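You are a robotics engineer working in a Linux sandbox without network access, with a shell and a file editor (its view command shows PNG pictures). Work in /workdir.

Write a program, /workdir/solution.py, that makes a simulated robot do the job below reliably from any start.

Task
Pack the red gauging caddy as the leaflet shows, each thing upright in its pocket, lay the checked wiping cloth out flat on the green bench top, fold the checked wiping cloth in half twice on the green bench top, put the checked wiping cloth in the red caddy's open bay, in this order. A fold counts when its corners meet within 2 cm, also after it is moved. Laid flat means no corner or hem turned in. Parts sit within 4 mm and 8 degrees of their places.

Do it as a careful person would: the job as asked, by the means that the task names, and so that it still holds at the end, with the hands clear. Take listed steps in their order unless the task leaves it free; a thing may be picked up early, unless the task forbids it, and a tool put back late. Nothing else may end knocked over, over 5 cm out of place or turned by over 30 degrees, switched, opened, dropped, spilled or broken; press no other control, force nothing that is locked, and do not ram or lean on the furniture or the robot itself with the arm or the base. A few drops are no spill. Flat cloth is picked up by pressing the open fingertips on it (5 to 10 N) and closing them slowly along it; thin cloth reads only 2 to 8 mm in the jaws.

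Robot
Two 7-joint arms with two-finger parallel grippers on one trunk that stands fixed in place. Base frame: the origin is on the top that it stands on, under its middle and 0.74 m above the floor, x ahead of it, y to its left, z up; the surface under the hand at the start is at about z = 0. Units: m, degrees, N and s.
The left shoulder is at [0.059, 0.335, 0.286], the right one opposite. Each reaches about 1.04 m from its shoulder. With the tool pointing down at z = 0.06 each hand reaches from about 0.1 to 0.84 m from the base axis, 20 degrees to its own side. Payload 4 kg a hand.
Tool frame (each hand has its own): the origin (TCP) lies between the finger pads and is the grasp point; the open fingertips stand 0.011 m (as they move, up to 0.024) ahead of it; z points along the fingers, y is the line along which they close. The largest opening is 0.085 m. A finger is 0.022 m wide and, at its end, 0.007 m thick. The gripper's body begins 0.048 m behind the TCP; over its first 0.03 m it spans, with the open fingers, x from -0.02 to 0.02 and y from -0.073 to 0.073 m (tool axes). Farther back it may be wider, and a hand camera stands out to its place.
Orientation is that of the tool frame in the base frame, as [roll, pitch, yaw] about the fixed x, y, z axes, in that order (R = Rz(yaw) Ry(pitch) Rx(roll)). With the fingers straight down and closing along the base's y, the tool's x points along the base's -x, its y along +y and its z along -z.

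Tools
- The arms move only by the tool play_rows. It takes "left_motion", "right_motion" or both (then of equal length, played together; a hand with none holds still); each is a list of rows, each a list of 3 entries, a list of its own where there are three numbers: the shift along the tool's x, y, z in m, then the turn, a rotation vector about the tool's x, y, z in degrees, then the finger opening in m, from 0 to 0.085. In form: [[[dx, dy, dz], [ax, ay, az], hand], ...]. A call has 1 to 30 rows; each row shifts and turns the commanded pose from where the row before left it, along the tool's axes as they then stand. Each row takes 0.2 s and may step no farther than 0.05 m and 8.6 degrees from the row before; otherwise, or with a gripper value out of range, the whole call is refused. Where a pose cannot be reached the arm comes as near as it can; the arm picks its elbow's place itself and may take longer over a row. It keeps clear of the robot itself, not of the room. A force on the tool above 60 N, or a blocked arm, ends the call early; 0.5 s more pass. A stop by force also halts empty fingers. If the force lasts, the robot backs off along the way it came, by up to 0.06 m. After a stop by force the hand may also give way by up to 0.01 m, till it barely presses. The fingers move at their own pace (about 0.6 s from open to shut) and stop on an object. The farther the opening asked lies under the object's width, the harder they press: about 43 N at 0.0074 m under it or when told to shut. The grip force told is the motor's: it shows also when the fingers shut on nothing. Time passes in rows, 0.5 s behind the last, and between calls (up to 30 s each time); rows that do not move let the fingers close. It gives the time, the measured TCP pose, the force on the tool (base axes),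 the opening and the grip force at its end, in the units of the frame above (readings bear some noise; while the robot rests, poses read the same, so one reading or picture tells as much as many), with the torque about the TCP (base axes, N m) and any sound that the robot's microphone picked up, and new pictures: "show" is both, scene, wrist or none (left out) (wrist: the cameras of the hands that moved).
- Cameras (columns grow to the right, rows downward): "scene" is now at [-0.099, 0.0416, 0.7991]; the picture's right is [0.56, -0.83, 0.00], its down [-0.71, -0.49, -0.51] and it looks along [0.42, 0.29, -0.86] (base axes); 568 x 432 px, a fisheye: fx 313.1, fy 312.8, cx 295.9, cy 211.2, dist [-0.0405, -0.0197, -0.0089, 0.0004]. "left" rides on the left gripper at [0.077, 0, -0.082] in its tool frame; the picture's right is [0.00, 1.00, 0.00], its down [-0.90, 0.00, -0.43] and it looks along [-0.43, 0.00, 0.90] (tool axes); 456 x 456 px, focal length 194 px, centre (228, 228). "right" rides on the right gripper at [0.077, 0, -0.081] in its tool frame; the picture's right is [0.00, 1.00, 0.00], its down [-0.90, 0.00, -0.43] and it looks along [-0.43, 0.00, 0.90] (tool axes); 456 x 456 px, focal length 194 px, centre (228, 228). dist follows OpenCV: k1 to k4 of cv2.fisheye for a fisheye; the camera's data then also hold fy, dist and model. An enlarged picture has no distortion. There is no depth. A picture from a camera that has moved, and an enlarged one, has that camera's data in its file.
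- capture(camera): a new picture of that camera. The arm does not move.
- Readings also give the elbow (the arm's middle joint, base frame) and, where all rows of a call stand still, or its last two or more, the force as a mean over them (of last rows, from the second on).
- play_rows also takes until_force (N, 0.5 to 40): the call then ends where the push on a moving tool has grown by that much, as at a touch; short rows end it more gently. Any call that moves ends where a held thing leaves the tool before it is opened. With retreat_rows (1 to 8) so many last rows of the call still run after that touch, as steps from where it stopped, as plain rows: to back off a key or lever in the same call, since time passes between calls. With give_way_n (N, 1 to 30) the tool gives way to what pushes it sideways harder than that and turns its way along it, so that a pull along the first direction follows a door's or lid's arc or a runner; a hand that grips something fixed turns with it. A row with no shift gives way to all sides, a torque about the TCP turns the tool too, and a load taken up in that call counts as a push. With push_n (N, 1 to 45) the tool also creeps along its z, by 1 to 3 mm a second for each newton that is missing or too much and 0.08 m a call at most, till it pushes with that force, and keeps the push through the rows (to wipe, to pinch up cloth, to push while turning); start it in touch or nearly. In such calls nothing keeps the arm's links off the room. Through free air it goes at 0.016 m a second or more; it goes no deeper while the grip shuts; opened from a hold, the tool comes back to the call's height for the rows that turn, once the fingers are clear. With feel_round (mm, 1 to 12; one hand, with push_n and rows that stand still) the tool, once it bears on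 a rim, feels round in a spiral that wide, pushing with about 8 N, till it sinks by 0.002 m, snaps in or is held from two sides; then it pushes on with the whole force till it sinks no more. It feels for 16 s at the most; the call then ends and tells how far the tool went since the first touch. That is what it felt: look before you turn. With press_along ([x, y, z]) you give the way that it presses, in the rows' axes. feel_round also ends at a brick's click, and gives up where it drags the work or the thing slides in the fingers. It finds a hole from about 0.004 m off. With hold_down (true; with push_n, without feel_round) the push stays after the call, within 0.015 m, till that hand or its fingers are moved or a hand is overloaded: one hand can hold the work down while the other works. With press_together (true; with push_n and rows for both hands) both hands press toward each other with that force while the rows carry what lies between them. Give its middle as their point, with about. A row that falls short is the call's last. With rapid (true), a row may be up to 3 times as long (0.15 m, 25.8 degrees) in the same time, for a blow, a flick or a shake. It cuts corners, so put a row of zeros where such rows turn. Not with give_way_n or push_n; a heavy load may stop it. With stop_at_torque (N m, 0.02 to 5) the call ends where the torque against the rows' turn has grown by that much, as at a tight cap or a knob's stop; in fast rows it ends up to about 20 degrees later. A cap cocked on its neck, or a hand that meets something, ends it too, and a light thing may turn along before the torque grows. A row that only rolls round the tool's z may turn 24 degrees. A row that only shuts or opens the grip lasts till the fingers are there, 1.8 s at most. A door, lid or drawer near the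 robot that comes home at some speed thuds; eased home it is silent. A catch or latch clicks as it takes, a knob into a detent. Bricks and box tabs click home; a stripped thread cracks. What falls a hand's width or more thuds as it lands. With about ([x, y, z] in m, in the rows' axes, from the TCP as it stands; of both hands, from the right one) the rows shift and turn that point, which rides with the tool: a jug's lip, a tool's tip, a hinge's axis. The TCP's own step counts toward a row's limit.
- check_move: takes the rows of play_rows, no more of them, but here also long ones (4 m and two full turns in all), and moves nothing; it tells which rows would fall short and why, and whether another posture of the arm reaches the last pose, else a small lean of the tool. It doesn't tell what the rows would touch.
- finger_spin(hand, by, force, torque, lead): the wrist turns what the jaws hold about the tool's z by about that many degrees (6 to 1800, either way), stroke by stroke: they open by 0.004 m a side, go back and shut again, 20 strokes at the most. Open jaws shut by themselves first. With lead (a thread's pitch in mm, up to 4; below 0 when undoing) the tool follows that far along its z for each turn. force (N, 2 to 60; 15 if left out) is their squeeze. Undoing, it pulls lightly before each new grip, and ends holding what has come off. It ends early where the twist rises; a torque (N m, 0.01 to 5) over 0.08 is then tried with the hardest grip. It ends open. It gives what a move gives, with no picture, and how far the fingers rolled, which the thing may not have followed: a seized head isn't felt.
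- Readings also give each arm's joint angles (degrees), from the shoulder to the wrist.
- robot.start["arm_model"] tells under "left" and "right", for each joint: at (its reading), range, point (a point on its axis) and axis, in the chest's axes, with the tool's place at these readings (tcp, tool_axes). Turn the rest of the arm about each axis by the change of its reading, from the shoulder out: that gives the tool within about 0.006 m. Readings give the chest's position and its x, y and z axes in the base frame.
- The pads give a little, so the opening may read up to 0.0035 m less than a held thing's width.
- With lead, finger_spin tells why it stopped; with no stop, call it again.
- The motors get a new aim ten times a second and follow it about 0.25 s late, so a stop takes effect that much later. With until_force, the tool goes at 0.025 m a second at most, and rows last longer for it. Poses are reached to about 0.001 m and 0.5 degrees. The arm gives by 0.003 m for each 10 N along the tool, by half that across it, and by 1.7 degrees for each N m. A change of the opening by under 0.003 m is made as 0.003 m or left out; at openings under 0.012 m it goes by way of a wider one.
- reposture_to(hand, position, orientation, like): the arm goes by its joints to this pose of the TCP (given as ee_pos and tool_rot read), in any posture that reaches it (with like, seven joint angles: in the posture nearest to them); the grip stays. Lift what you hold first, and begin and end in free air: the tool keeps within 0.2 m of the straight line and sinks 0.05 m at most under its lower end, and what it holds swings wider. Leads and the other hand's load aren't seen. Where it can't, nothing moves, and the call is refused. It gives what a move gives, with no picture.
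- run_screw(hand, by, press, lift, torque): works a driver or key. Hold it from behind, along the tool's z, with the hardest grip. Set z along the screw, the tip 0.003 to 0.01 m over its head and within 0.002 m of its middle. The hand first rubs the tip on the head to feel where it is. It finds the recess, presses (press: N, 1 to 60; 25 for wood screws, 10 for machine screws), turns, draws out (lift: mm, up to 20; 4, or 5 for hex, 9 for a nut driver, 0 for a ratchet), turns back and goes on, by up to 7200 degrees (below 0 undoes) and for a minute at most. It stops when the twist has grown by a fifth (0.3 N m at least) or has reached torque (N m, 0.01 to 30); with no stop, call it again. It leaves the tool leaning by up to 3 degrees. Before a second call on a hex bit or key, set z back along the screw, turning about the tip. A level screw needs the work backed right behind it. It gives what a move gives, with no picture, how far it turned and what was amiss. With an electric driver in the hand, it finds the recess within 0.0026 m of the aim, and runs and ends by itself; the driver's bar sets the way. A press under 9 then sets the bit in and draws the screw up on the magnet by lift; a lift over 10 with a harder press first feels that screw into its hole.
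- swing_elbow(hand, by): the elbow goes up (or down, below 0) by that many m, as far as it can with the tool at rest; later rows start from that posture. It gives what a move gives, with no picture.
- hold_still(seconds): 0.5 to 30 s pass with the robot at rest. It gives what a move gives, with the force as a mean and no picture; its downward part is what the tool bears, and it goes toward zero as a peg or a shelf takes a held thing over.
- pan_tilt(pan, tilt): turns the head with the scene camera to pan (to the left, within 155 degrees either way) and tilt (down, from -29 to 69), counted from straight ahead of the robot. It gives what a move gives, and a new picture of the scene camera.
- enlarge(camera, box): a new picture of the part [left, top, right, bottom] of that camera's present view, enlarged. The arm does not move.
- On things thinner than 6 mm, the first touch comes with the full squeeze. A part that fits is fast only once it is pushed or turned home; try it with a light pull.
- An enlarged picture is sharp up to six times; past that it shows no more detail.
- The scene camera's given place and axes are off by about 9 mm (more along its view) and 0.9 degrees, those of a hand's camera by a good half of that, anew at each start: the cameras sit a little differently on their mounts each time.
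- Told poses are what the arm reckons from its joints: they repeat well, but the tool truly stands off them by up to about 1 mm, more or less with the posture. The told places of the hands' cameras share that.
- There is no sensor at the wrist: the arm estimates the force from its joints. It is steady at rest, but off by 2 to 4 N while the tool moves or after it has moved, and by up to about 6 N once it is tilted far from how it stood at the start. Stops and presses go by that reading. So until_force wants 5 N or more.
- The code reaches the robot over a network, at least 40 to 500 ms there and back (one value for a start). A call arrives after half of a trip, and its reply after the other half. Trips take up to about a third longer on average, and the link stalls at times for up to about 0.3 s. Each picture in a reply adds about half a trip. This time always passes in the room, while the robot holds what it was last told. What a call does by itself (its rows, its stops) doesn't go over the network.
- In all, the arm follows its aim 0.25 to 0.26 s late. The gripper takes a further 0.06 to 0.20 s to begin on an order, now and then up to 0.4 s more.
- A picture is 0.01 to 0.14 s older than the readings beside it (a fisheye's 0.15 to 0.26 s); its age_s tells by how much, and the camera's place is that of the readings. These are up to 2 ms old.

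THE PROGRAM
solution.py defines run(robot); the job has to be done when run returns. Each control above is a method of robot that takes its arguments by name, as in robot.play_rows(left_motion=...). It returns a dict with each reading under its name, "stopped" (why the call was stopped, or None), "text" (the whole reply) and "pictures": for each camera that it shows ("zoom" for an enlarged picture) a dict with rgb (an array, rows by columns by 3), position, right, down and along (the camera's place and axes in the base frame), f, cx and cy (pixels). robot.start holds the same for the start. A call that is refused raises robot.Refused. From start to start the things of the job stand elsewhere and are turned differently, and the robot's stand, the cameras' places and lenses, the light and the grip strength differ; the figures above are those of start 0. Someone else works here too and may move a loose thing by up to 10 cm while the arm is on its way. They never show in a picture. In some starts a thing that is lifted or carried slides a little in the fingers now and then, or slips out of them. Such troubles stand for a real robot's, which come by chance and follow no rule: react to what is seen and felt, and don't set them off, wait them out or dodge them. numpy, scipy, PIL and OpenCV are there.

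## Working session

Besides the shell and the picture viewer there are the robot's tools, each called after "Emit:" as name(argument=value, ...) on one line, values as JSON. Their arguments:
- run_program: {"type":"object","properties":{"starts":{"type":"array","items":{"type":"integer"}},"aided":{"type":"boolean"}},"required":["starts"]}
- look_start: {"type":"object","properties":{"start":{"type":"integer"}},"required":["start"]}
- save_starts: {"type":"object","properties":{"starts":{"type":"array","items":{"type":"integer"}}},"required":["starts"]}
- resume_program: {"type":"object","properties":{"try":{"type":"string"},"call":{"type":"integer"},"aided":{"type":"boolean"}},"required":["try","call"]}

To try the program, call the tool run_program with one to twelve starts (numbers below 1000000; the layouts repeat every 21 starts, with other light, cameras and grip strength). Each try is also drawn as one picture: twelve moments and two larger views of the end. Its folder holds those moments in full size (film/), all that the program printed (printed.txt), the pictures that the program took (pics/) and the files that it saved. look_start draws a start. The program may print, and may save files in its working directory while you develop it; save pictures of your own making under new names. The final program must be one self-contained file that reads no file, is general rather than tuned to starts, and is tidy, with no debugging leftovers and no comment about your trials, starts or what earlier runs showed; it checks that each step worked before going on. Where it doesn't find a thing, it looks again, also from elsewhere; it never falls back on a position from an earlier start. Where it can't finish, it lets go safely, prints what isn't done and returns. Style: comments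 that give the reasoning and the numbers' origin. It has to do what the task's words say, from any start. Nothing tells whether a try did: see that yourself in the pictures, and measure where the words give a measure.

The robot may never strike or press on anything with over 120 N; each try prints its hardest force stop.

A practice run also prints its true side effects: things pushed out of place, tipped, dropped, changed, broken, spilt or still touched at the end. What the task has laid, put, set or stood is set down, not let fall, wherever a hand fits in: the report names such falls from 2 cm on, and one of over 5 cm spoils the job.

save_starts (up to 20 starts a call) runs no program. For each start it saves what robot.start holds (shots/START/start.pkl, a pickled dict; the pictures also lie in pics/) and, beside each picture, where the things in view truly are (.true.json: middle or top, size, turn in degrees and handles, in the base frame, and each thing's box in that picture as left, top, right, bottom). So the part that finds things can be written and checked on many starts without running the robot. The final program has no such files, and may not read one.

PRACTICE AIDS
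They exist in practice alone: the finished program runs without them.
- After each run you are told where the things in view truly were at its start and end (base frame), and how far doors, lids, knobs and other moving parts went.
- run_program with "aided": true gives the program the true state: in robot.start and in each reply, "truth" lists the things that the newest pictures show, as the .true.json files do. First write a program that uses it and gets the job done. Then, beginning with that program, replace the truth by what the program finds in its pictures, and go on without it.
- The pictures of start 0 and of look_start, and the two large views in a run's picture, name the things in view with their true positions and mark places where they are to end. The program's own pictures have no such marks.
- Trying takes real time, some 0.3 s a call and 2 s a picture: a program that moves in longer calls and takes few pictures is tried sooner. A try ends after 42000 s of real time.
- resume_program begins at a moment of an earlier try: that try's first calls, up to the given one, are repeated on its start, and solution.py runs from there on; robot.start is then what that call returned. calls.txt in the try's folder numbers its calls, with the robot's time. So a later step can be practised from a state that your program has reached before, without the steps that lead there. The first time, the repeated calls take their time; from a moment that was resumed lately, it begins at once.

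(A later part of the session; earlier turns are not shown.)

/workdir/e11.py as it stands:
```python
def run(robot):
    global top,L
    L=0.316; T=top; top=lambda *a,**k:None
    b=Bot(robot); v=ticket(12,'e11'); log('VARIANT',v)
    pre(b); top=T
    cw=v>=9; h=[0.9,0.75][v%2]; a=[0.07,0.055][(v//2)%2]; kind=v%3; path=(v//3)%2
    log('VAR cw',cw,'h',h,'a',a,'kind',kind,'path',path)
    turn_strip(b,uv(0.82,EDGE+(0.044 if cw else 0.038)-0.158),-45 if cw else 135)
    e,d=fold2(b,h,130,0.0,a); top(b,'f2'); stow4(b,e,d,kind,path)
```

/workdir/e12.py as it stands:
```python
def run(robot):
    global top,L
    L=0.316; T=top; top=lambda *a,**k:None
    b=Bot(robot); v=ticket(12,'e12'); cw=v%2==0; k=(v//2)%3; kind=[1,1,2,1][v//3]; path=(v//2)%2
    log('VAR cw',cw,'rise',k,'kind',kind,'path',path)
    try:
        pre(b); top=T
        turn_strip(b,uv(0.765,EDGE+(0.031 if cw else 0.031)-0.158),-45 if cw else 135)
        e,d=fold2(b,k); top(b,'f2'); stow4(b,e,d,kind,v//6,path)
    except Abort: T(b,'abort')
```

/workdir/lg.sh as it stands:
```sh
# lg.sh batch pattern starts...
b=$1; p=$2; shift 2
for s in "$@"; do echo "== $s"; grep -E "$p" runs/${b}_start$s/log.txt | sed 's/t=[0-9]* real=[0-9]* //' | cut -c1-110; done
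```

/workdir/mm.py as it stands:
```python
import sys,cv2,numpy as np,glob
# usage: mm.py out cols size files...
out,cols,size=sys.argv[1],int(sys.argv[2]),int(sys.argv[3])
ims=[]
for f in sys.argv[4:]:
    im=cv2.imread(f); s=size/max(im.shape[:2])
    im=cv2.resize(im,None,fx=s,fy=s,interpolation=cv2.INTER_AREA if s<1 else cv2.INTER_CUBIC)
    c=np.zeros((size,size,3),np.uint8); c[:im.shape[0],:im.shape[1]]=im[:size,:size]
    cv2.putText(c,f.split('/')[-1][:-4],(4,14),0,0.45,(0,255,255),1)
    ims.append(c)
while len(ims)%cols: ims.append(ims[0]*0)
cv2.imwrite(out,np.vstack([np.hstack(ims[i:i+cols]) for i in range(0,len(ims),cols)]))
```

```bash
cd /workdir; bash lg.sh 022 "VAR|STROKE|POST|^M1|SHORT |STOP|ABORT|^F2 +max|^hang +max|^over|^down|^BAY +max" 0 1 4 5 6 7 8 9 16; F=""; for s in 0 4 9 16 5 7 8 1 6; do F="$F $(ls runs/022_start$s/pics/*zoom*.png | tail -2 | tr '\n' ' ')"; done; python mm.py /tmp/a.png 6 300 $F
```

```text
== 0
VAR off 0.03 stroke 1 0.008
STROKE 1 0.008 D 170 -> err 5 z 1 open 0.99 moved 19
POST [91.4, 38.1, 27.1, 86.1, -9.9, 20.9, -11.9]
M1 2-1:6,-7,11 3-0:8,-4,3 0.53 0.017
F2     max 21 | 0,0,8 -13,-9,7 7,-14,7 1,-6,1 | open 0.27 top 30
hang   max 17 | 0,0,234 8,0,229 17,-3,231 9,8,226 | open 0.10 top 234
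over   max 19 | 0,0,220 1,-9,216 -1,-19,217 7,-11,209 | open 0.12 top 220
down   max 54 | 0,0,55 5,-9,48 19,2,40 21,38,28 | open 0.15 top 70
BAY    max 39 | 0,0,21 1,-6,12 -8,-13,6 -1,25,5 | open 0.18 top 55
== 1
VAR off 0.02 stroke 0 0.008
STROKE 0 0.008 D 169 -> err 8 z 1 open 0.98 moved 0
POST [90.8, 37.9, 26.2, 86.6, -9.6, 20.1, -12.2]
M1 2-1:5,-7,8 3-0:8,-5,3 0.53 0.017
F2     max 12 | 0,0,7 3,-4,5 1,-4,2 -4,4,1 | open 0.27 top 29
hang   max 17 | 0,0,226 6,4,230 9,6,224 0,16,220 | open 0.07 top 231
over   max 15 | 0,0,216 6,-7,219 6,-11,212 11,-1,206 | open 0.09 top 219
down   max 66 | 0,0,48 14,-8,46 34,14,29 24,49,17 | open 0.22 top 49
BAY    max 63 | 0,0,14 3,-4,5 8,25,5 -7,58,5 | open 0.24 top 47
== 4
VAR off 0.04 stroke 0 0.008
STROKE 0 0.008 D 171 -> err 8 z 1 open 0.98 moved 2
POST [91.2, 37.9, 26.6, 86.4, -9.2, 20.6, -12.8]
M1 2-1:10,-5,10 3-0:9,-2,3 0.53 0.017
F2     max 15 | 0,0,7 2,-9,5 8,-11,3 -1,-4,1 | open 0.27 top 31
hang   max 15 | 0,0,223 9,-1,227 13,0,230 8,8,220 | open 0.12 top 230
over   max 16 | 0,0,212 1,-10,216 3,-14,219 7,-8,206 | open 0.12 top 219
down   max 24 | 0,0,45 8,-14,48 11,-19,51 18,-13,35 | open 0.17 top 57
BAY    max 18 | 0,0,11 5,-9,8 12,-12,6 -1,-8,5 | open 0.19 top 53
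== 5
VAR off 0.03 stroke 0 0.0055
STROKE 0 0.0055 D 171 -> err 136 z 2 open 0.92 moved 86
STROKE 1 0.0055 D 140 -> err 4 z 0 open 0.97 moved 48
POST [90.8, 37.8, 26.1, 86.6, -9.0, 20.2, -12.6]
M1 2-1:9,-7,10 3-0:9,-9,2 0.53 0.016
F2     max 13 | 0,0,6 4,-2,4 5,-1,3 -2,9,1 | open 0.27 top 28
hang   max 24 | 0,0,224 4,4,231 4,6,227 -1,23,219 | open 0.07 top 231
over   max 20 | 0,0,214 4,-4,221 3,-4,217 15,2,205 | open 0.09 top 221
down   max 37 | 0,0,48 18,-18,54 19,-19,49 33,-13,37 | open 0.22 top 54
BAY    max 11 | 0,0,10 5,-5,9 6,-5,7 0,4,5 | open 0.25 top 47
== 6
VAR off 0.02 stroke 1 0.008
STROKE 1 0.008 D 170 -> err 2 z 1 open 0.98 moved 8
POST [91.1, 37.8, 26.3, 86.6, -8.9, 20.3, -12.8]
M1 2-1:20,-25,13 3-0:5,-10,3 0.51 0.018
F2     max 34 | 0,0,9 -1,3,7 8,-16,17 -13,5,1 | open 0.28 top 29
hang   max 80 | 0,0,225 -3,10,225 21,4,232 -39,33,187 | open 0.09 top 232
over   max 72 | 0,0,216 23,0,208 34,-23,211 30,32,164 | open 0.10 top 217
down   max 86 | 0,0,50 20,-1,45 30,-25,49 6,45,5 | open 0.24 top 52
BAY    max 82 | 0,0,20 2,1,18 13,-23,7 -30,48,6 | open 0.28 top 29
== 7
VAR off 0.03 stroke 0 0.008
STROKE 0 0.008 D 170 -> err 7 z 1 open 0.98 moved 1
POST [91.2, 37.9, 26.6, 86.7, -9.2, 20.1, -12.8]
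M1 2-1:8,-5,11 3-0:10,-3,3 0.53 0.017
F2     max 13 | 0,0,10 6,-8,3 5,-9,3 -4,-1,1 | open 0.27 top 25
hang   max 17 | 0,0,224 8,2,232 11,1,226 4,8,217 | open 0.09 top 232
over   max 22 | 0,0,212 12,-8,217 11,-11,212 17,-3,199 | open 0.09 top 219
down   max 18 | 0,0,45 11,-8,49 11,-11,46 11,-6,32 | open 0.21 top 53
BAY    max 14 | 0,0,12 9,-8,8 8,-11,7 -2,-2,5 | open 0.25 top 52
== 8
VAR off 0.02 stroke 0 0.0055
STROKE 0 0.0055 D 168 -> err 11 z 1 open 0.98 moved 10
POST [91.8, 38.0, 27.3, 86.8, -9.7, 19.9, -12.5]
M1 2-1:10,-3,12 3-0:9,-2,3 0.52 0.018
F2     max 18 | 0,0,7 3,-7,6 6,-16,9 -4,-11,1 | open 0.27 top 25
hang   max 25 | 0,0,220 6,9,227 15,4,229 11,23,217 | open 0.07 top 229
over   max 51 | 0,0,209 21,-4,209 32,-6,210 44,13,187 | open 0.11 top 214
down   max 44 | 0,0,43 25,-9,44 28,-18,48 38,-11,25 | open 0.24 top 48
BAY    max 22 | 0,0,11 8,-6,10 12,-18,14 8,-9,5 | open 0.27 top 33
== 9
VAR off 0.04 stroke 1 0.008
STROKE 1 0.008 D 171 -> err 4 z 1 open 0.98 moved 8
POST [91.9, 38.1, 27.8, 86.5, -11.6, 20.5, -10.6]
M1 2-1:21,-7,7 3-0:15,-5,1 0.53 0.016
F2     max 21 | 0,0,11 7,-4,4 13,-10,3 -7,-3,1 | open 0.28 top 28
hang   max 29 | 0,0,224 6,12,234 14,20,209 6,13,211 | open 0.11 top 235
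over   max 29 | 0,0,216 14,-7,223 18,-14,199 9,-8,200 | open 0.12 top 223
down   max 32 | 0,0,46 15,-9,54 23,-16,30 11,-10,31 | open 0.20 top 54
BAY    max 20 | 0,0,16 12,-2,18 16,-7,5 1,0,5 | open 0.23 top 41
== 16
VAR off 0.04 stroke 0 0.0055
STROKE 0 0.0055 D 171 -> err 113 z 3 open 0.93 moved 81
STROKE 1 0.0055 D 119 -> err 5 z 17 open 0.98 moved 9
POST [91.3, 37.9, 26.8, 86.6, -9.8, 20.1, -12.2]
M1 2-1:6,-8,11 3-0:6,-12,3 0.53 0.017
F2     max 17 | 0,0,11 -2,1,7 2,2,5 -4,13,1 | open 0.26 top 29
hang   max 20 | 0,0,229 2,8,227 5,8,223 -5,16,218 | open 0.10 top 229
over   max 20 | 0,0,219 8,-2,216 6,-6,212 12,4,204 | open 0.12 top 219
down   max 21 | 0,0,51 8,-4,48 8,-8,44 14,1,35 | open 0.18 top 51
BAY    max 11 | 0,0,14 -1,-2,9 0,-4,7 -4,6,5 | open 0.20 top 49
```

View /tmp/a.png

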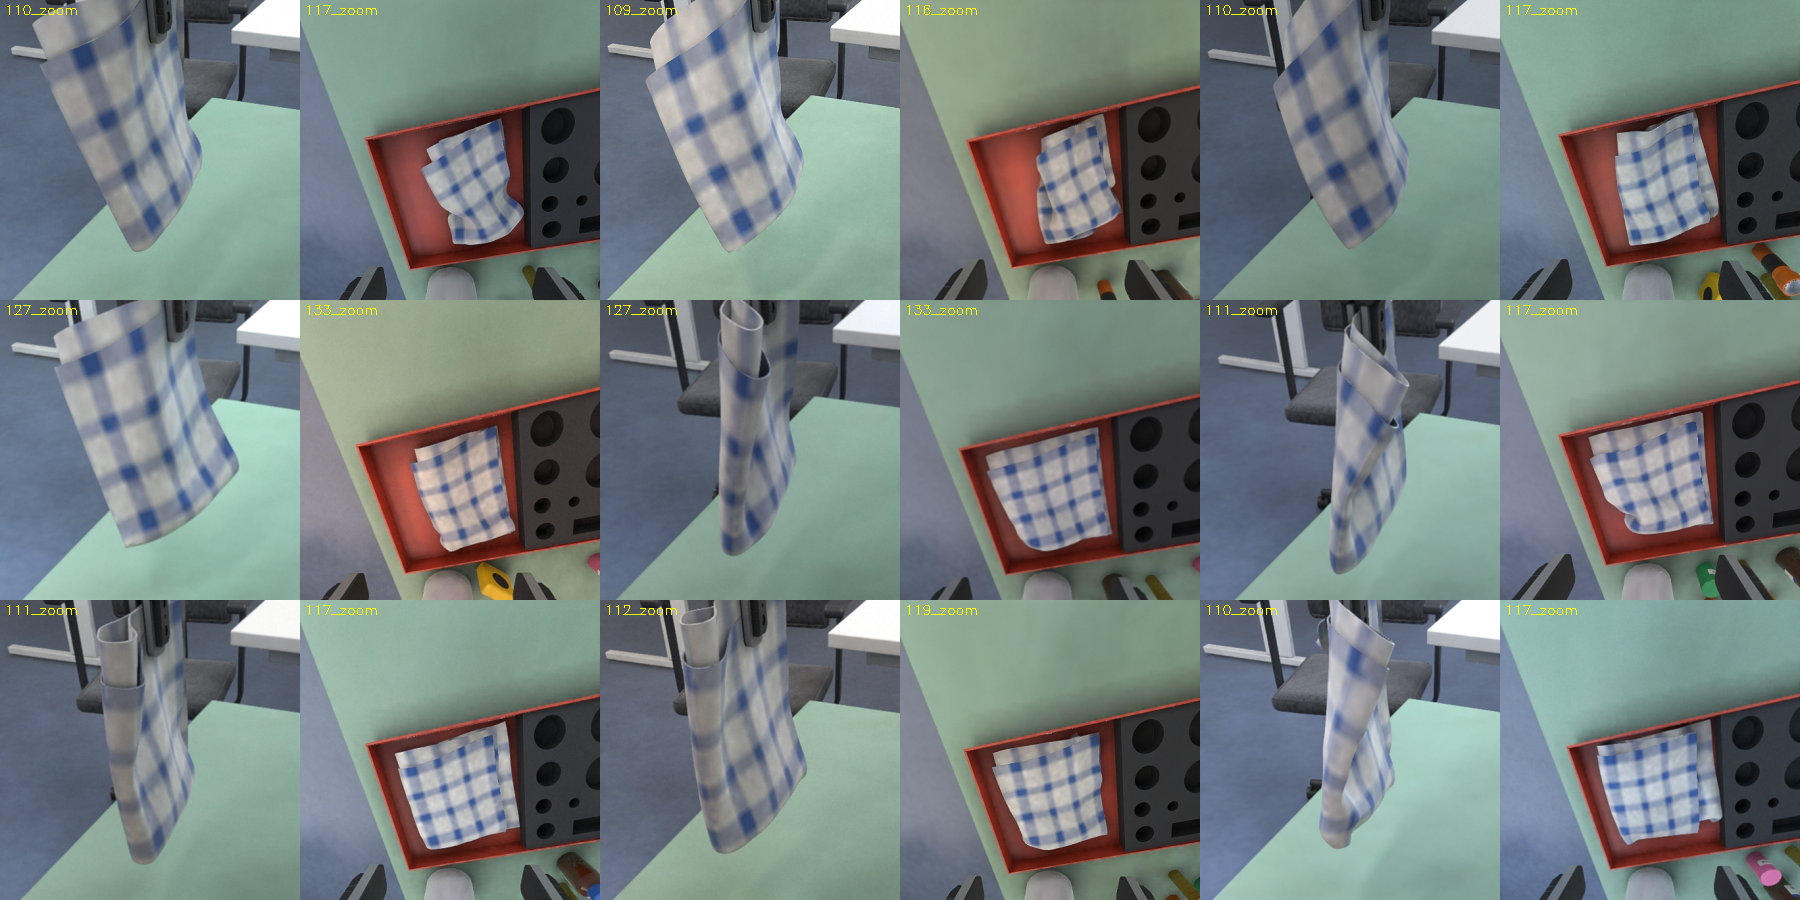

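```bash
cd /workdir
for b in 011 013 014 015 019 020; do for s in runs/${b}_start*; do if grep -q "^BAY" $s/log.txt; then echo "== $s"; grep -E "^(F2i?|slid|SP|held|lift|lifted|wall|hang|over|down|BAY) " $s/log.txt | grep -v " abs " | awk '/^F2/{o=""} {o=o"\n"$0} END{print o}' | grep . | cut -c1-90; fi; done; done | head -150
```

```text
== runs/011_start0
F2i 3-0:-5,-15,4 2-0:10,-23,13 1-0:-1,-9,17 0.25 0.034
SP 3-0:-5,-14,5 2-0:8,-25,14 1-0:-6,-15,19 0.23 0.033
lift 3-0:-6,-16,8 2-0:-6,-27,17 1-0:-16,-14,19 0.19 0.088
down 3-0:-3,-17,14 2-0:-6,-25,21 1-0:-19,-12,22 0.24 0.039
BAY 3-0:-3,-17,13 2-0:-6,-25,20 1-0:-19,-12,22 0.26 0.031
== runs/011_start1
F2i 3-0:1,-316,1 2-0:-147,-176,12 1-0:-137,-112,30 0.42 0.04
SP 3-0:1,-316,1 2-0:-147,-176,12 1-0:-137,-112,30 0.42 0.04
lift 3-0:-26,-315,1 2-0:-161,-163,12 1-0:-146,-100,30 0.42 0.04
down 3-0:-26,-315,1 2-0:-161,-163,12 1-0:-146,-100,30 0.42 0.04
BAY 3-0:-26,-315,1 2-0:-161,-163,12 1-0:-146,-100,30 0.42 0.04
== runs/011_start10
F2i 3-0:-40,-8,18 2-0:-143,-116,28 1-0:-172,57,5 0.28 0.052
SP 3-0:-40,-8,18 2-0:-143,-116,28 1-0:-172,57,5 0.28 0.052
lift 3-0:-31,-28,18 2-0:-59,-175,25 1-0:-180,-38,5 0.28 0.057
down 3-0:-31,-28,18 2-0:-59,-175,25 1-0:-180,-38,5 0.28 0.057
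BAY 3-0:-31,-28,18 2-0:-59,-175,25 1-0:-180,-38,5 0.28 0.057
== runs/011_start11
F2i 3-0:-36,-19,15 2-0:-119,-142,10 1-0:-209,26,4 0.29 0.051
SP 3-0:-46,39,16 2-0:-95,-110,39 1-0:-106,-73,2 0.26 0.048
lift 3-0:-85,-1,14 2-0:-15,-80,99 1-0:-53,-105,55 0.13 0.219
down 3-0:-82,41,5 2-0:-60,-18,8 1-0:-112,-89,41 0.16 0.064
BAY 3-0:-82,41,6 2-0:-62,-16,8 1-0:-115,-91,39 0.16 0.062
== runs/011_start2
F2i 3-0:-6,-13,3 2-0:14,-18,10 1-0:3,-15,23 0.26 0.032
SP 3-0:-7,-12,3 2-0:11,-20,10 1-0:-1,-17,22 0.22 0.035
lift 3-0:2,-19,65 2-0:18,-11,53 1-0:33,6,65 0.1 0.228
down 3-0:-5,-15,7 2-0:14,-8,5 1-0:6,8,14 0.23 0.045
BAY 3-0:-4,-14,7 2-0:18,-6,5 1-0:10,11,12 0.24 0.054
== runs/011_start7
F2i 3-0:-11,-50,17 2-0:37,-77,1 1-0:-204,37,1 0.36 0.039
SP 3-0:-10,-54,17 2-0:31,-84,2 1-0:-212,23,1 0.33 0.031
lift 3-0:54,-103,4 2-0:30,3,1 1-0:-63,-33,109 0.18 0.22
down 3-0:89,-106,7 2-0:23,5,5 1-0:11,-1,20 0.24 0.05
BAY 3-0:90,-107,6 2-0:24,4,5 1-0:10,7,15 0.24 0.055
== runs/011_start8
F2i 3-0:-3,-50,8 2-0:-77,-8,22 1-0:-224,-22,2 0.32 0.037
SP 3-0:-3,-49,8 2-0:-79,-4,11 1-0:-235,-26,1 0.31 0.036
lift 3-0:-9,-49,8 2-0:-84,8,11 1-0:-180,-67,36 0.27 0.097
down 3-0:-8,-49,55 2-0:-79,4,16 1-0:-199,-53,5 0.28 0.061
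BAY 3-0:-8,-51,56 2-0:-78,4,14 1-0:-199,-54,5 0.28 0.061
== runs/011_start9
F2i 3-0:-13,-7,5 2-0:-81,29,9 1-0:-33,-6,6 0.21 0.034
SP 3-0:-12,-9,5 2-0:-84,17,8 1-0:-33,-12,6 0.19 0.037
lift 3-0:-13,-6,2 2-0:-49,37,4 1-0:-32,-8,8 0.12 0.125
down 3-0:-23,-6,9 2-0:-31,31,6 1-0:-45,-11,10 0.19 0.049
BAY 3-0:-23,-6,8 2-0:-25,26,5 1-0:-45,-12,10 0.2 0.047
== runs/013_start0
F2     max 192 | 0,0,1 -13,-4,4 18,21,1 -171,-16,1 | open 0.32 top 35
held   max 201 | 0,0,1 -13,-6,4 16,21,1 -180,-22,1 | open 0.30 top 37
lifted max 181 | 0,0,1 -13,-4,4 18,20,1 -162,16,14 | open 0.26 top 88
wall   max 148 | 0,0,1 -13,-5,4 17,21,1 -127,-10,15 | open 0.24 top 92
BAY    max 98 | 0,0,5 -16,-1,8 6,27,38 -86,11,9 | open 0.26 top 41
== runs/014_start0
F2     max 54 | 0,0,1 -10,-6,4 11,30,1 -40,13,6 | open 0.29 top 39
held   max 54 | 0,0,1 -11,-6,4 6,37,3 -45,20,5 | open 0.26 top 40
lifted max 51 | 0,0,1 -11,-4,4 6,37,1 -43,26,5 | open 0.21 top 101
wall   max 57 | 0,0,1 -11,-6,5 -7,37,2 -54,16,8 | open 0.23 top 101
BAY    max 61 | 0,0,47 -4,-20,17 -4,24,21 -47,-2,9 | open 0.28 top 47
== runs/015_start0
F2     max 78 | 0,0,1 -10,-4,3 -52,-10,5 -58,51,9 | open 0.23 top 43
slid   max 78 | 0,0,1 -11,-3,3 -54,-5,5 -54,56,7 | open 0.23 top 38
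held   max 78 | 0,0,1 -11,-3,3 -56,-5,5 -55,55,7 | open 0.23 top 38
lifted max 78 | 0,0,1 -11,-3,3 -56,-5,5 -55,55,7 | open 0.24 top 38
wall   max 78 | 0,0,1 -11,-3,3 -56,-5,5 -55,55,7 | open 0.24 top 38
BAY    max 78 | 0,0,1 -11,-3,3 -56,-5,5 -55,55,7 | open 0.24 top 38
== runs/015_start1
F2     max 75 | 0,0,1 -10,-6,4 -74,-11,6 -62,8,7 | open 0.24 top 59
slid   max 79 | 0,0,1 -9,-5,4 -78,-5,6 -63,12,8 | open 0.24 top 45
held   max 95 | 0,0,1 -11,-5,5 -95,-4,6 -79,10,9 | open 0.23 top 43
lifted max 89 | 0,0,1 -10,-4,5 -86,3,23 -68,18,18 | open 0.20 top 69
wall   max 54 | 0,0,1 -10,-4,3 -28,6,43 -39,22,32 | open 0.19 top 90
BAY    max 49 | 0,0,5 -16,-5,8 7,7,29 -35,25,28 | open 0.27 top 48
== runs/015_start10
F2     max 226 | 0,0,1 -13,-31,3 -95,-23,6 -215,-69,1 | open 0.32 top 42
slid   max 209 | 0,0,1 -18,-28,3 -98,-7,7 -204,-42,6 | open 0.32 top 43
held   max 201 | 0,0,1 -18,-28,3 -99,-10,6 -199,-29,16 | open 0.31 top 43
lifted max 197 | 0,0,1 -18,-28,3 -105,0,7 -195,-24,3 | open 0.30 top 68
wall   max 135 | 0,0,1 -10,-33,4 -105,-40,21 -132,-33,1 | open 0.27 top 91
BAY    max 103 | 0,0,1 -1,-6,34 -88,-16,23 -90,40,11 | open 0.29 top 55
== runs/015_start11
F2     max 247 | 0,0,1 -15,-4,6 -53,9,4 -247,-8,1 | open 0.34 top 32
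slid   max 218 | 0,0,1 -16,-3,6 -54,8,4 -214,-39,6 | open 0.33 top 39
held   max 220 | 0,0,1 -16,-3,6 -53,9,4 -217,-35,3 | open 0.32 top 39
lifted max 221 | 0,0,1 -16,-3,6 -53,9,4 -218,-36,1 | open 0.32 top 38
wall   max 221 | 0,0,1 -16,-3,6 -53,9,4 -218,-36,1 | open 0.32 top 38
BAY    max 221 | 0,0,1 -16,-3,6 -53,9,4 -218,-36,1 | open 0.32 top 38
== runs/015_start12
F2     max 308 | 0,0,1 -135,50,3 -144,41,10 -304,-44,22 | open 0.35 top 44
held   max 308 | 0,0,1 -135,50,3 -144,41,10 -304,-44,22 | open 0.35 top 44
lifted max 308 | 0,0,1 -135,50,3 -144,41,10 -304,-44,22 | open 0.35 top 44
wall   max 308 | 0,0,1 -135,50,3 -144,41,10 -304,-44,22 | open 0.35 top 44
BAY    max 308 | 0,0,1 -135,50,3 -144,41,10 -304,-44,22 | open 0.35 top 44
== runs/015_start2
F2     max 70 | 0,0,1 28,61,21 4,26,1 -1,13,1 | open 0.26 top 28
held   max 74 | 0,0,1 21,69,21 -1,26,1 -5,12,1 | open 0.24 top 30
lifted max 77 | 0,0,1 19,71,21 -4,25,1 -8,11,1 | open 0.23 top 67
wall   max 78 | 0,0,1 3,78,10 -9,22,1 -11,8,1 | open 0.23 top 86
BAY    max 83 | 0,0,28 -13,81,13 -11,13,5 -6,3,5 | open 0.25 top 37
== runs/015_start4
F2     max 103 | 0,0,1 -11,-2,4 -94,-15,7 -103,1,7 | open 0.25 top 48
slid   max 103 | 0,0,1 -11,0,4 -95,5,10 -100,23,8 | open 0.25 top 35
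held   max 107 | 0,0,1 -11,0,4 -98,5,10 -105,23,8 | open 0.24 top 38
lifted max 102 | 0,0,1 -11,0,4 -90,4,17 -98,20,25 | open 0.21 top 71
wall   max 76 | 0,0,1 -13,0,3 -62,3,31 -47,20,57 | open 0.20 top 94
BAY    max 35 | 0,0,5 -18,1,7 16,13,5 -17,7,9 | open 0.28 top 40
== runs/015_start5
F2     max 201 | 0,0,11 1,-201,1 -86,-95,4 13,-40,3 | open 0.32 top 76
held   max 205 | 0,0,11 -3,-205,1 -88,-100,2 1,-38,2 | open 0.33 top 62
lifted max 205 | 0,0,11 -4,-204,1 -89,-99,2 1,-37,2 | open 0.33 top 62
wall   max 205 | 0,0,11 -4,-204,1 -89,-99,2 1,-37,2 | open 0.33 top 62
BAY    max 205 | 0,0,11 -4,-204,1 -89,-99,2 1,-37,2 | open 0.33 top 62
== runs/015_start6
F2     max 49 | 0,0,1 -15,-12,5 -35,-11,1 -48,7,1 | open 0.26 top 40
held   max 42 | 0,0,1 -25,-13,7 -28,-6,1 -40,14,1 | open 0.24 top 32
lifted max 42 | 0,0,1 -28,-14,6 -28,-6,1 -40,14,1 | open 0.23 top 68
wall   max 39 | 0,0,1 -35,-8,6 -23,-2,1 -27,28,1 | open 0.22 top 88
BAY    max 37 | 0,0,38 -21,-13,15 -5,-5,13 1,15,27 | open 0.25 top 39
== runs/015_start7
F2     max 257 | 0,0,1 -65,-24,1 -203,-43,6 -257,-21,1 | open 0.40 top 69
held   max 257 | 0,0,1 -65,-24,1 -203,-43,6 -257,-21,1 | open 0.40 top 69
lifted max 257 | 0,0,1 -65,-24,1 -203,-43,6 -257,-21,1 | open 0.40 top 69
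wall   max 257 | 0,0,1 -65,-24,1 -203,-43,6 -257,-21,1 | open 0.40 top 69
BAY    max 257 | 0,0,1 -65,-24,1 -203,-43,6 -257,-21,1 | open 0.40 top 69
== runs/015_start8
F2     max 186 | 0,0,1 -11,-6,4 -66,-13,9 -175,-63,1 | open 0.33 top 44
slid   max 182 | 0,0,1 -13,-3,4 -67,8,8 -182,-12,1 | open 0.32 top 42
held   max 192 | 0,0,1 -13,-2,4 -66,6,8 -192,6,5 | open 0.30 top 44
lifted max 156 | 0,0,1 -13,-3,5 -65,4,8 -155,21,1 | open 0.30 top 76
wall   max 156 | 0,0,1 -13,-6,5 -66,-7,7 -152,5,36 | open 0.31 top 96
BAY    max 142 | 0,0,1 -11,-1,16 -54,-4,46 -141,-1,7 | open 0.32 top 55
== runs/015_start9
F2     max 237 | 0,0,1 -7,-1,3 15,37,13 -205,-49,1 | open 0.35 top 44
slid   max 224 | 0,0,1 -7,0,3 22,35,12 -194,-22,6 | open 0.33 top 44
held   max 192 | 0,0,1 -8,-1,3 0,37,27 -172,-46,1 | open 0.31 top 40
lifted max 157 | 0,0,1 -8,-1,3 -28,17,4 -155,-25,1 | open 0.29 top 79
wall   max 134 | 0,0,1 -12,-6,4 -43,-4,4 -121,-49,31 | open 0.25 top 98
BAY    max 116 | 0,0,65 -10,-4,50 -25,4,11 -95,-38,10 | open 0.27 top 65
== runs/019_start0
F2     max 25 | 0,0,22 1,-17,4 7,-11,2 -1,-3,1 | open 0.26 top 40
slid   max 22 | 0,0,-1 -4,-4,-19 -11,-9,-18 -1,-16,-15 | open 0.25 top 38
held   max 45 | 0,0,0 16,-5,-14 12,-21,-31 24,-30,-23 | open 0.23 top 34
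hang   max 124 | 0,0,232 62,66,200 59,81,159 64,68,168 | open 0.11 top 232
over   max 124 | 0,0,213 -81,52,210 -105,48,167 -93,54,176 | open 0.11 top 224
down   max 115 | 0,0,35 -78,50,40 -105,45,23 -88,49,23 | open 0.21 top 54
BAY    max 36 | 0,0,5 0,-3,12 -11,-6,15 -27,18,20 | open 0.25 top 49
== runs/019_start1
F2     max 99 | 0,0,84 -30,-41,78 5,11,12 -3,16,1 | open 0.24 top 117
slid   max 80 | 0,0,16 52,-31,-1 -14,-10,-33 -21,-18,-31 | open 0.25 top 36
```

```bash
cd /workdir; for b in 019 020; do for s in runs/${b}_start*; do if grep -q "^BAY" $s/log.txt; then m=$(grep -E "^F2 +max" $s/log.txt | awk '{print $3}'); if [ $m -lt 46 ]; then echo "== $s $(grep VAR $s/log.txt)"; grep -E "^(F2|slid|held|hang|over|down|BAY) +max" $s/log.txt | cut -c1-90; fi; fi; done; done; grep -n "stow" e11.py e12.py | cut -c1-200
```

```text
== runs/019_start0 VARIANT 2
VAR cw False h 0.9 a 0.055 kind 2 path 0
F2     max 25 | 0,0,22 1,-17,4 7,-11,2 -1,-3,1 | open 0.26 top 40
slid   max 22 | 0,0,-1 -4,-4,-19 -11,-9,-18 -1,-16,-15 | open 0.25 top 38
held   max 45 | 0,0,0 16,-5,-14 12,-21,-31 24,-30,-23 | open 0.23 top 34
hang   max 124 | 0,0,232 62,66,200 59,81,159 64,68,168 | open 0.11 top 232
over   max 124 | 0,0,213 -81,52,210 -105,48,167 -93,54,176 | open 0.11 top 224
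down   max 115 | 0,0,35 -78,50,40 -105,45,23 -88,49,23 | open 0.21 top 54
BAY    max 36 | 0,0,5 0,-3,12 -11,-6,15 -27,18,20 | open 0.25 top 49
== runs/019_start6 VARIANT 7
VAR cw False h 0.75 a 0.055 kind 1 path 0
F2     max 20 | 0,0,19 6,-5,4 12,-1,3 4,8,1 | open 0.26 top 36
slid   max 43 | 0,0,15 6,-3,-15 1,-4,-25 -8,-13,-25 | open 0.26 top 38
held   max 50 | 0,0,23 -15,1,-16 -30,-1,-15 -28,-14,-16 | open 0.25 top 38
hang   max 70 | 0,0,225 -7,64,208 -22,62,211 -23,58,194 | open 0.10 top 230
over   max 99 | 0,0,180 -89,34,206 -84,21,210 -84,22,195 | open 0.09 top 225
down   max 79 | 0,0,15 -70,12,47 -72,1,47 -74,1,29 | open 0.21 top 61
BAY    max 137 | 0,0,108 -64,23,119 -65,17,120 -101,-33,22 | open 0.17 top 135
== runs/019_start8 VARIANT 6
VAR cw False h 0.9 a 0.055 kind 0 path 0
F2     max 22 | 0,0,6 1,-11,4 19,2,3 4,11,1 | open 0.28 top 33
slid   max 22 | 0,0,6 2,-11,4 19,4,2 3,11,1 | open 0.27 top 31
held   max 23 | 0,0,6 4,-11,4 20,4,2 4,12,1 | open 0.27 top 30
hang   max 32 | 0,0,54 4,13,46 11,25,59 -2,30,63 | open 0.08 top 216
over   max 27 | 0,0,49 -3,0,40 -3,3,49 -21,0,60 | open 0.09 top 212
down   max 39 | 0,0,5 -8,-11,5 -28,-8,5 -31,-3,28 | open 0.23 top 43
BAY    max 40 | 0,0,5 -8,-11,5 -28,-8,5 -33,-1,28 | open 0.26 top 34
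== runs/020_start4 VAR cw False rise 1 kind 1 path 0
F2     max 22 | 0,0,18 -10,-3,2 11,2,3 2,13,1 | open 0.27 top 30
slid   max 20 | 0,0,-2 0,-4,-5 -5,4,-13 -16,-6,-13 | open 0.25 top 29
held   max 23 | 0,0,15 4,-4,2 -1,4,2 -11,-5,-5 | open 0.26 top 29
hang   max 76 | 0,0,226 3,52,212 -2,52,225 -27,68,206 | open 0.09 top 230
over   max 64 | 0,0,214 34,14,195 36,16,205 41,42,188 | open 0.11 top 221
down   max 23 | 0,0,50 11,-10,39 16,-4,47 16,5,34 | open 0.24 top 50
BAY    max 17 | 0,0,20 -2,-8,7 8,-2,7 1,8,5 | open 0.28 top 35
e11.py:9:    e,d=fold2(b,h,130,0.0,a); top(b,'f2'); stow4(b,e,d,kind,path)
e12.py:9:        e,d=fold2(b,k); top(b,'f2'); stow4(b,e,d,kind,v//6,path)
```

```bash
cd /workdir; bash lg.sh 022 "TOW|FLAT|M1|nip|hang +abs|SHORT2|STRIP|^   " 6 9 7 0 | cut -c1-120; python mm.py /tmp/a.png 6 300 $(for s in 6 9 7; do ls runs/022_start$s/top_*{stroked,towed,flat,strip,edge,f2}.png | sort; done)
```

```text
== 6
TOW 1 d13 445 d02 448 1.0
FLAT m 764,97,0 th 9 short -1,-1,-1,3 z 1,1,13,1 1.0 0.013
FLAT m 785,93,0 th 9 short -1,0,1,2 z 1,1,13,1 1.0 0.013
  M1 pr 645,70,0 lean 39
  nip left w 38 touch 1.1 -> 2.8 
  nip right w 38 touch 0.4 -> 2.5 
right SHORT2 -1,-1,-8 [64.2, 59.2, 12.1, 48.9, -11.2, 31.9, 0.3]
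hang   abs 963,-1,13 952,-16,14 648,-91,11 650,-59,9
M1 2-1:20,-25,13 3-0:5,-10,3 0.51 0.018
STRIP off 54,-84,0 err 82 len 310
   2-1:21,-24,13 3-0:5,-10,3 0.51 0.018
STRIP off 3,1,0 err -2 len 309
   2-1:22,-24,13 3-0:5,-9,2 0.51 0.017
== 9
TOW 1 d13 445 d02 443 1.0
FLAT m 760,84,0 th 14 short 3,0,0,2 z 1,1,12,1 1.0 0.012
FLAT m 782,105,0 th 13 short 1,1,2,2 z 1,1,13,1 1.0 0.013
  M1 pr 643,73,0 lean 38
  nip left w 38 touch 1.2 -> 2.8 
  nip right w 38 touch 1.7 -> 2.5 
right SHORT2 0,0,-9 [64.7, 59.3, 13.4, 49.3, -12.8, 31.4, 1.6]
hang   abs 960,-1,16 960,-25,14 653,-92,4 656,-76,11
M1 2-1:21,-7,7 3-0:15,-5,1 0.53 0.016
STRIP off 48,-92,0 err 78 len 317
   2-1:21,-8,7 3-0:15,-6,1 0.53 0.016
STRIP off 3,-2,0 err -3 len 315
   2-1:20,-7,8 3-0:13,-1,-1 0.53 0.016
== 7
TOW 1 d13 445 d02 440 0.99
FLAT m 756,73,0 th 11 short 5,-1,2,3 z 1,1,13,1 0.99 0.013
FLAT m 783,97,0 th 11 short 4,0,3,2 z 1,1,13,1 0.99 0.013
  M1 pr 644,70,0 lean 39
  nip left w 38 touch 1.3 -> 2.3 
  nip right w 38 touch 1.7 -> 2.8 
hang   abs 957,-8,16 960,-41,17 660,-105,14 653,-59,9
M1 2-1:8,-5,11 3-0:10,-3,3 0.53 0.017
STRIP off 51,-93,0 err 79 len 316
   2-1:8,-5,11 3-0:10,-3,3 0.53 0.017
STRIP off 2,1,0 err -2 len 312
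   2-1:8,-5,11 3-0:10,0,-3 0.53 0.017
== 0
TOW 1 d13 446 d02 446 1.0
FLAT m 771,104,0 th 14 short 2,-1,-1,2 z 1,1,9,1 1.0 0.009
FLAT m 780,105,0 th 14 short 1,1,1,2 z 1,1,10,1 1.0 0.01
  M1 pr 642,70,0 lean 38
  nip left w 38 touch 1.1 -> 2.9 
  nip right w 38 touch 1.8 -> 2.0 
right SHORT2 -1,0,-7 [64.6, 58.8, 12.5, 50.0, -11.2, 30.6, 0.9]
hang   abs 961,1,15 961,-25,16 652,-85,5 655,-62,6
M1 2-1:6,-7,11 3-0:8,-4,3 0.53 0.017
STRIP off 52,-93,0 err 79 len 318
   2-1:6,-7,11 3-0:8,-4,3 0.53 0.017
STRIP off 5,1,0 err -3 len 311
   2-1:6,-7,10 3-0:8,-1,-5 0.52 0.017
```

View /tmp/a.png

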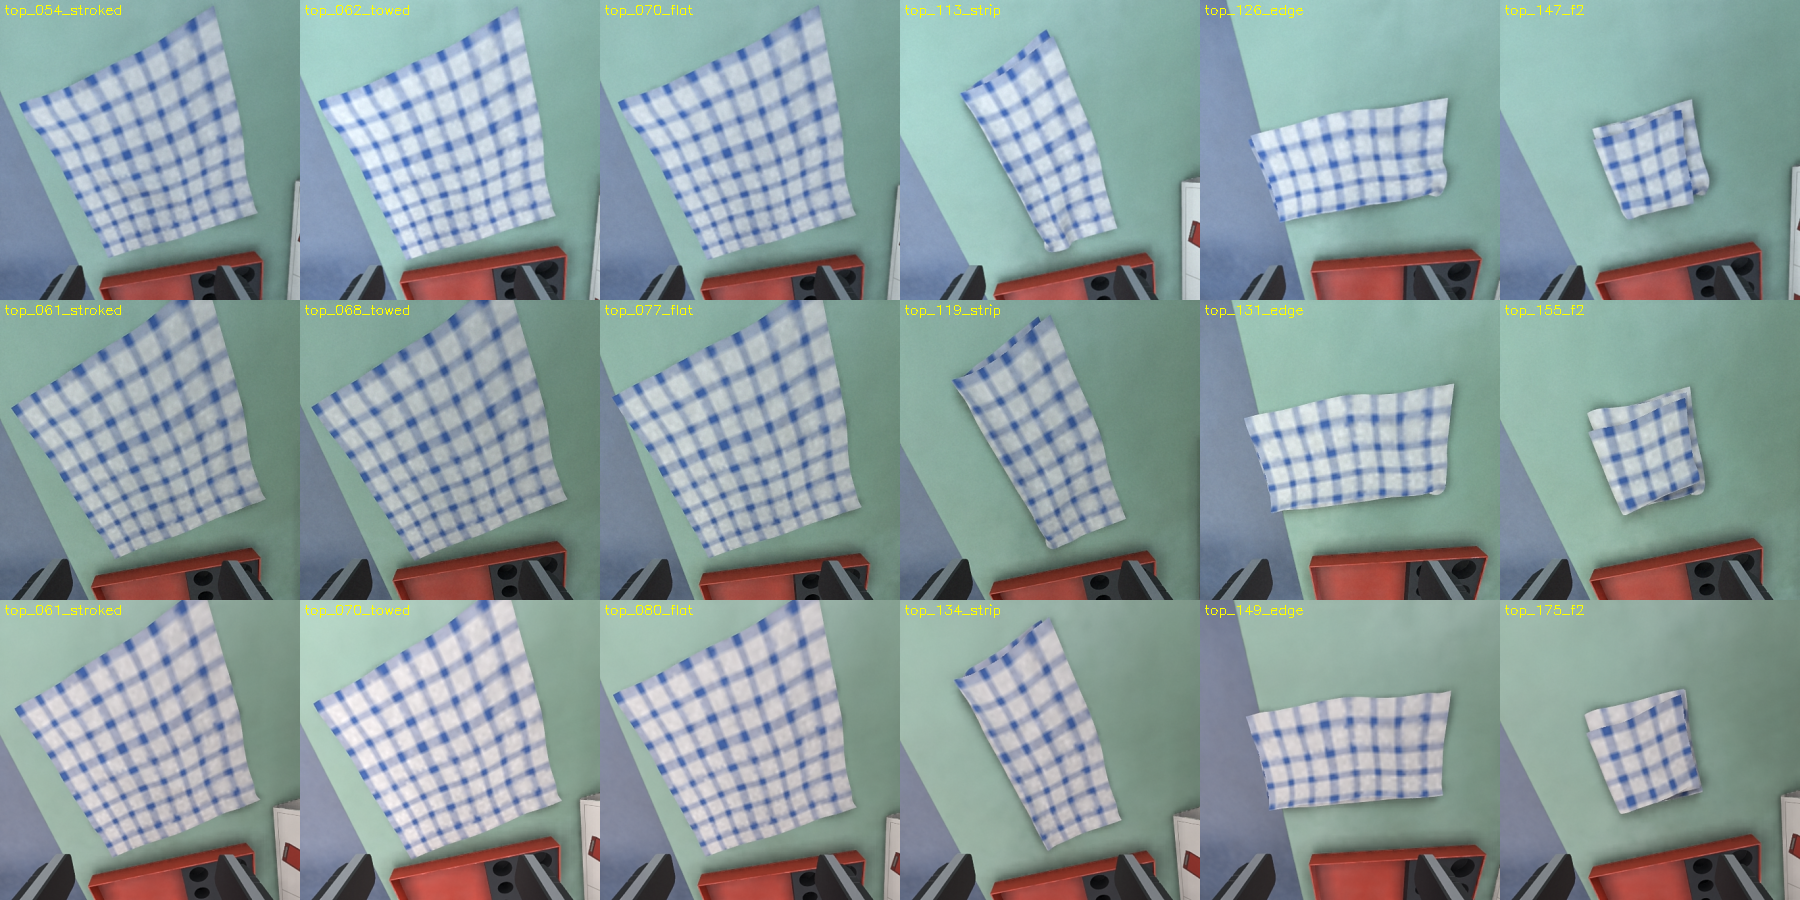

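```bash
cd /workdir; grep -E "CHECK" runs/022_start12/log.txt | cut -c1-420 | sed -n '1p;5p;9,11p' ; grep -h "fall short" runs/022_start{2,12,14}/log.txt | grep -v "short': \(False\|None\|\[\]\)" | cut -c1-600 | head -5; python mm.py /tmp/a.png 6 300 runs/022_start2/k_t*.png runs/022_start2/k_scene*.png;  python mm.py /tmp/b.png 4 400 runs/022_start2/k_cal*.png
```

```text
CHECK left0 {'stopped': None, 'text': 'every row is in reach', 'every row is in reach': ''}
CHECK right0 {'stopped': None, 'text': 'every row is in reach', 'every row is in reach': ''}
CHECK dip bottle {'stopped': None, 'text': 'every row is in reach', 'every row is in reach': ''}
CHECK dip bottle {'stopped': None, 'text': 'every row is in reach', 'every row is in reach': ''}
CHECK dip bottle {'stopped': None, 'text': 'every row is in reach', 'every row is in reach': ''}
CHECK dip bottle {'stopped': None, 'text': 'right hand would fall short: row 3, 4 (row 3: the arm would meet the other arm; short by 0.007 m and 2.0 degrees; no clear posture reaches the last pose from here; it does with the tool turned by [15.0, 3.0, 0.0] degrees about the base axes)', 'right hand would fall short': 'row 3, 4 (row 3: the arm would meet the other arm; short by 0.007 m and 2.0 degrees; no clear posture reaches the last pose from here; it does with the tool turned by [15.0, 3.0, 0.0] degrees about the base axes)'}
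CHECK dip bottle {'stopped': None, 'text': 'right hand would fall short: row 3 (row 3: the arm would meet the other arm; short by 0.111 m and 0.0 degrees; no clear posture reaches the last pose from here; it does with the tool turned by [14.0, 5.0, 0.0] degrees about the base axes)', 'right hand would fall short': 'row 3 (row 3: the arm would meet the other arm; short by 0.111 m and 0.0 degrees; no clear posture reaches the last pose from here; it does with the tool turned by [14.0, 5.0, 0.0] degrees about the base axes)'}
CHECK fuel paste tub {'stopped': None, 'text': 'right hand would fall short: row 3, 4 (row 3: the arm would meet the other arm; short by 0.004 m and 1.0 degrees; no clear posture reaches the last pose from here; it does with the tool turned by [15.0, 3.0, 0.0] degrees about the base axes)', 'right hand would fall short': 'row 3, 4 (row 3: the arm would meet the other arm; short by 0.004 m and 1.0 degrees; no clear posture reaches the last pose from here; it does with the tool turned by [15.0, 3.0, 0.0] degrees about the base axes)'}
CHECK fuel paste tub {'stopped': None, 'text': 'right hand would fall short: row 2, 3 (row 2: the arm would meet the other arm; short by 0.008 m and 1.0 degrees; no clear posture reaches the last pose from here; it does with the tool turned by [14.0, 6.0, 0.0] degrees about the base axes)', 'right hand would fall short': 'row 2, 3 (row 2: the arm would meet the other arm; short by 0.008 m and 1.0 degrees; no clear posture reaches the last pose from here; it does with the tool turned by [14.0, 6.0, 0.0] degrees about the base axes)'}
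CHECK dip bottle {'stopped': None, 'text': 'right hand would fall short: row 3, 4 (row 3: the arm would meet the other arm; short by 0.02 m and 12.0 degrees; no clear posture reaches the last pose from here)', 'right hand would fall short': 'row 3, 4 (row 3: the arm would meet the other arm; short by 0.02 m and 12.0 degrees; no clear posture reaches the last pose from here)'}
```

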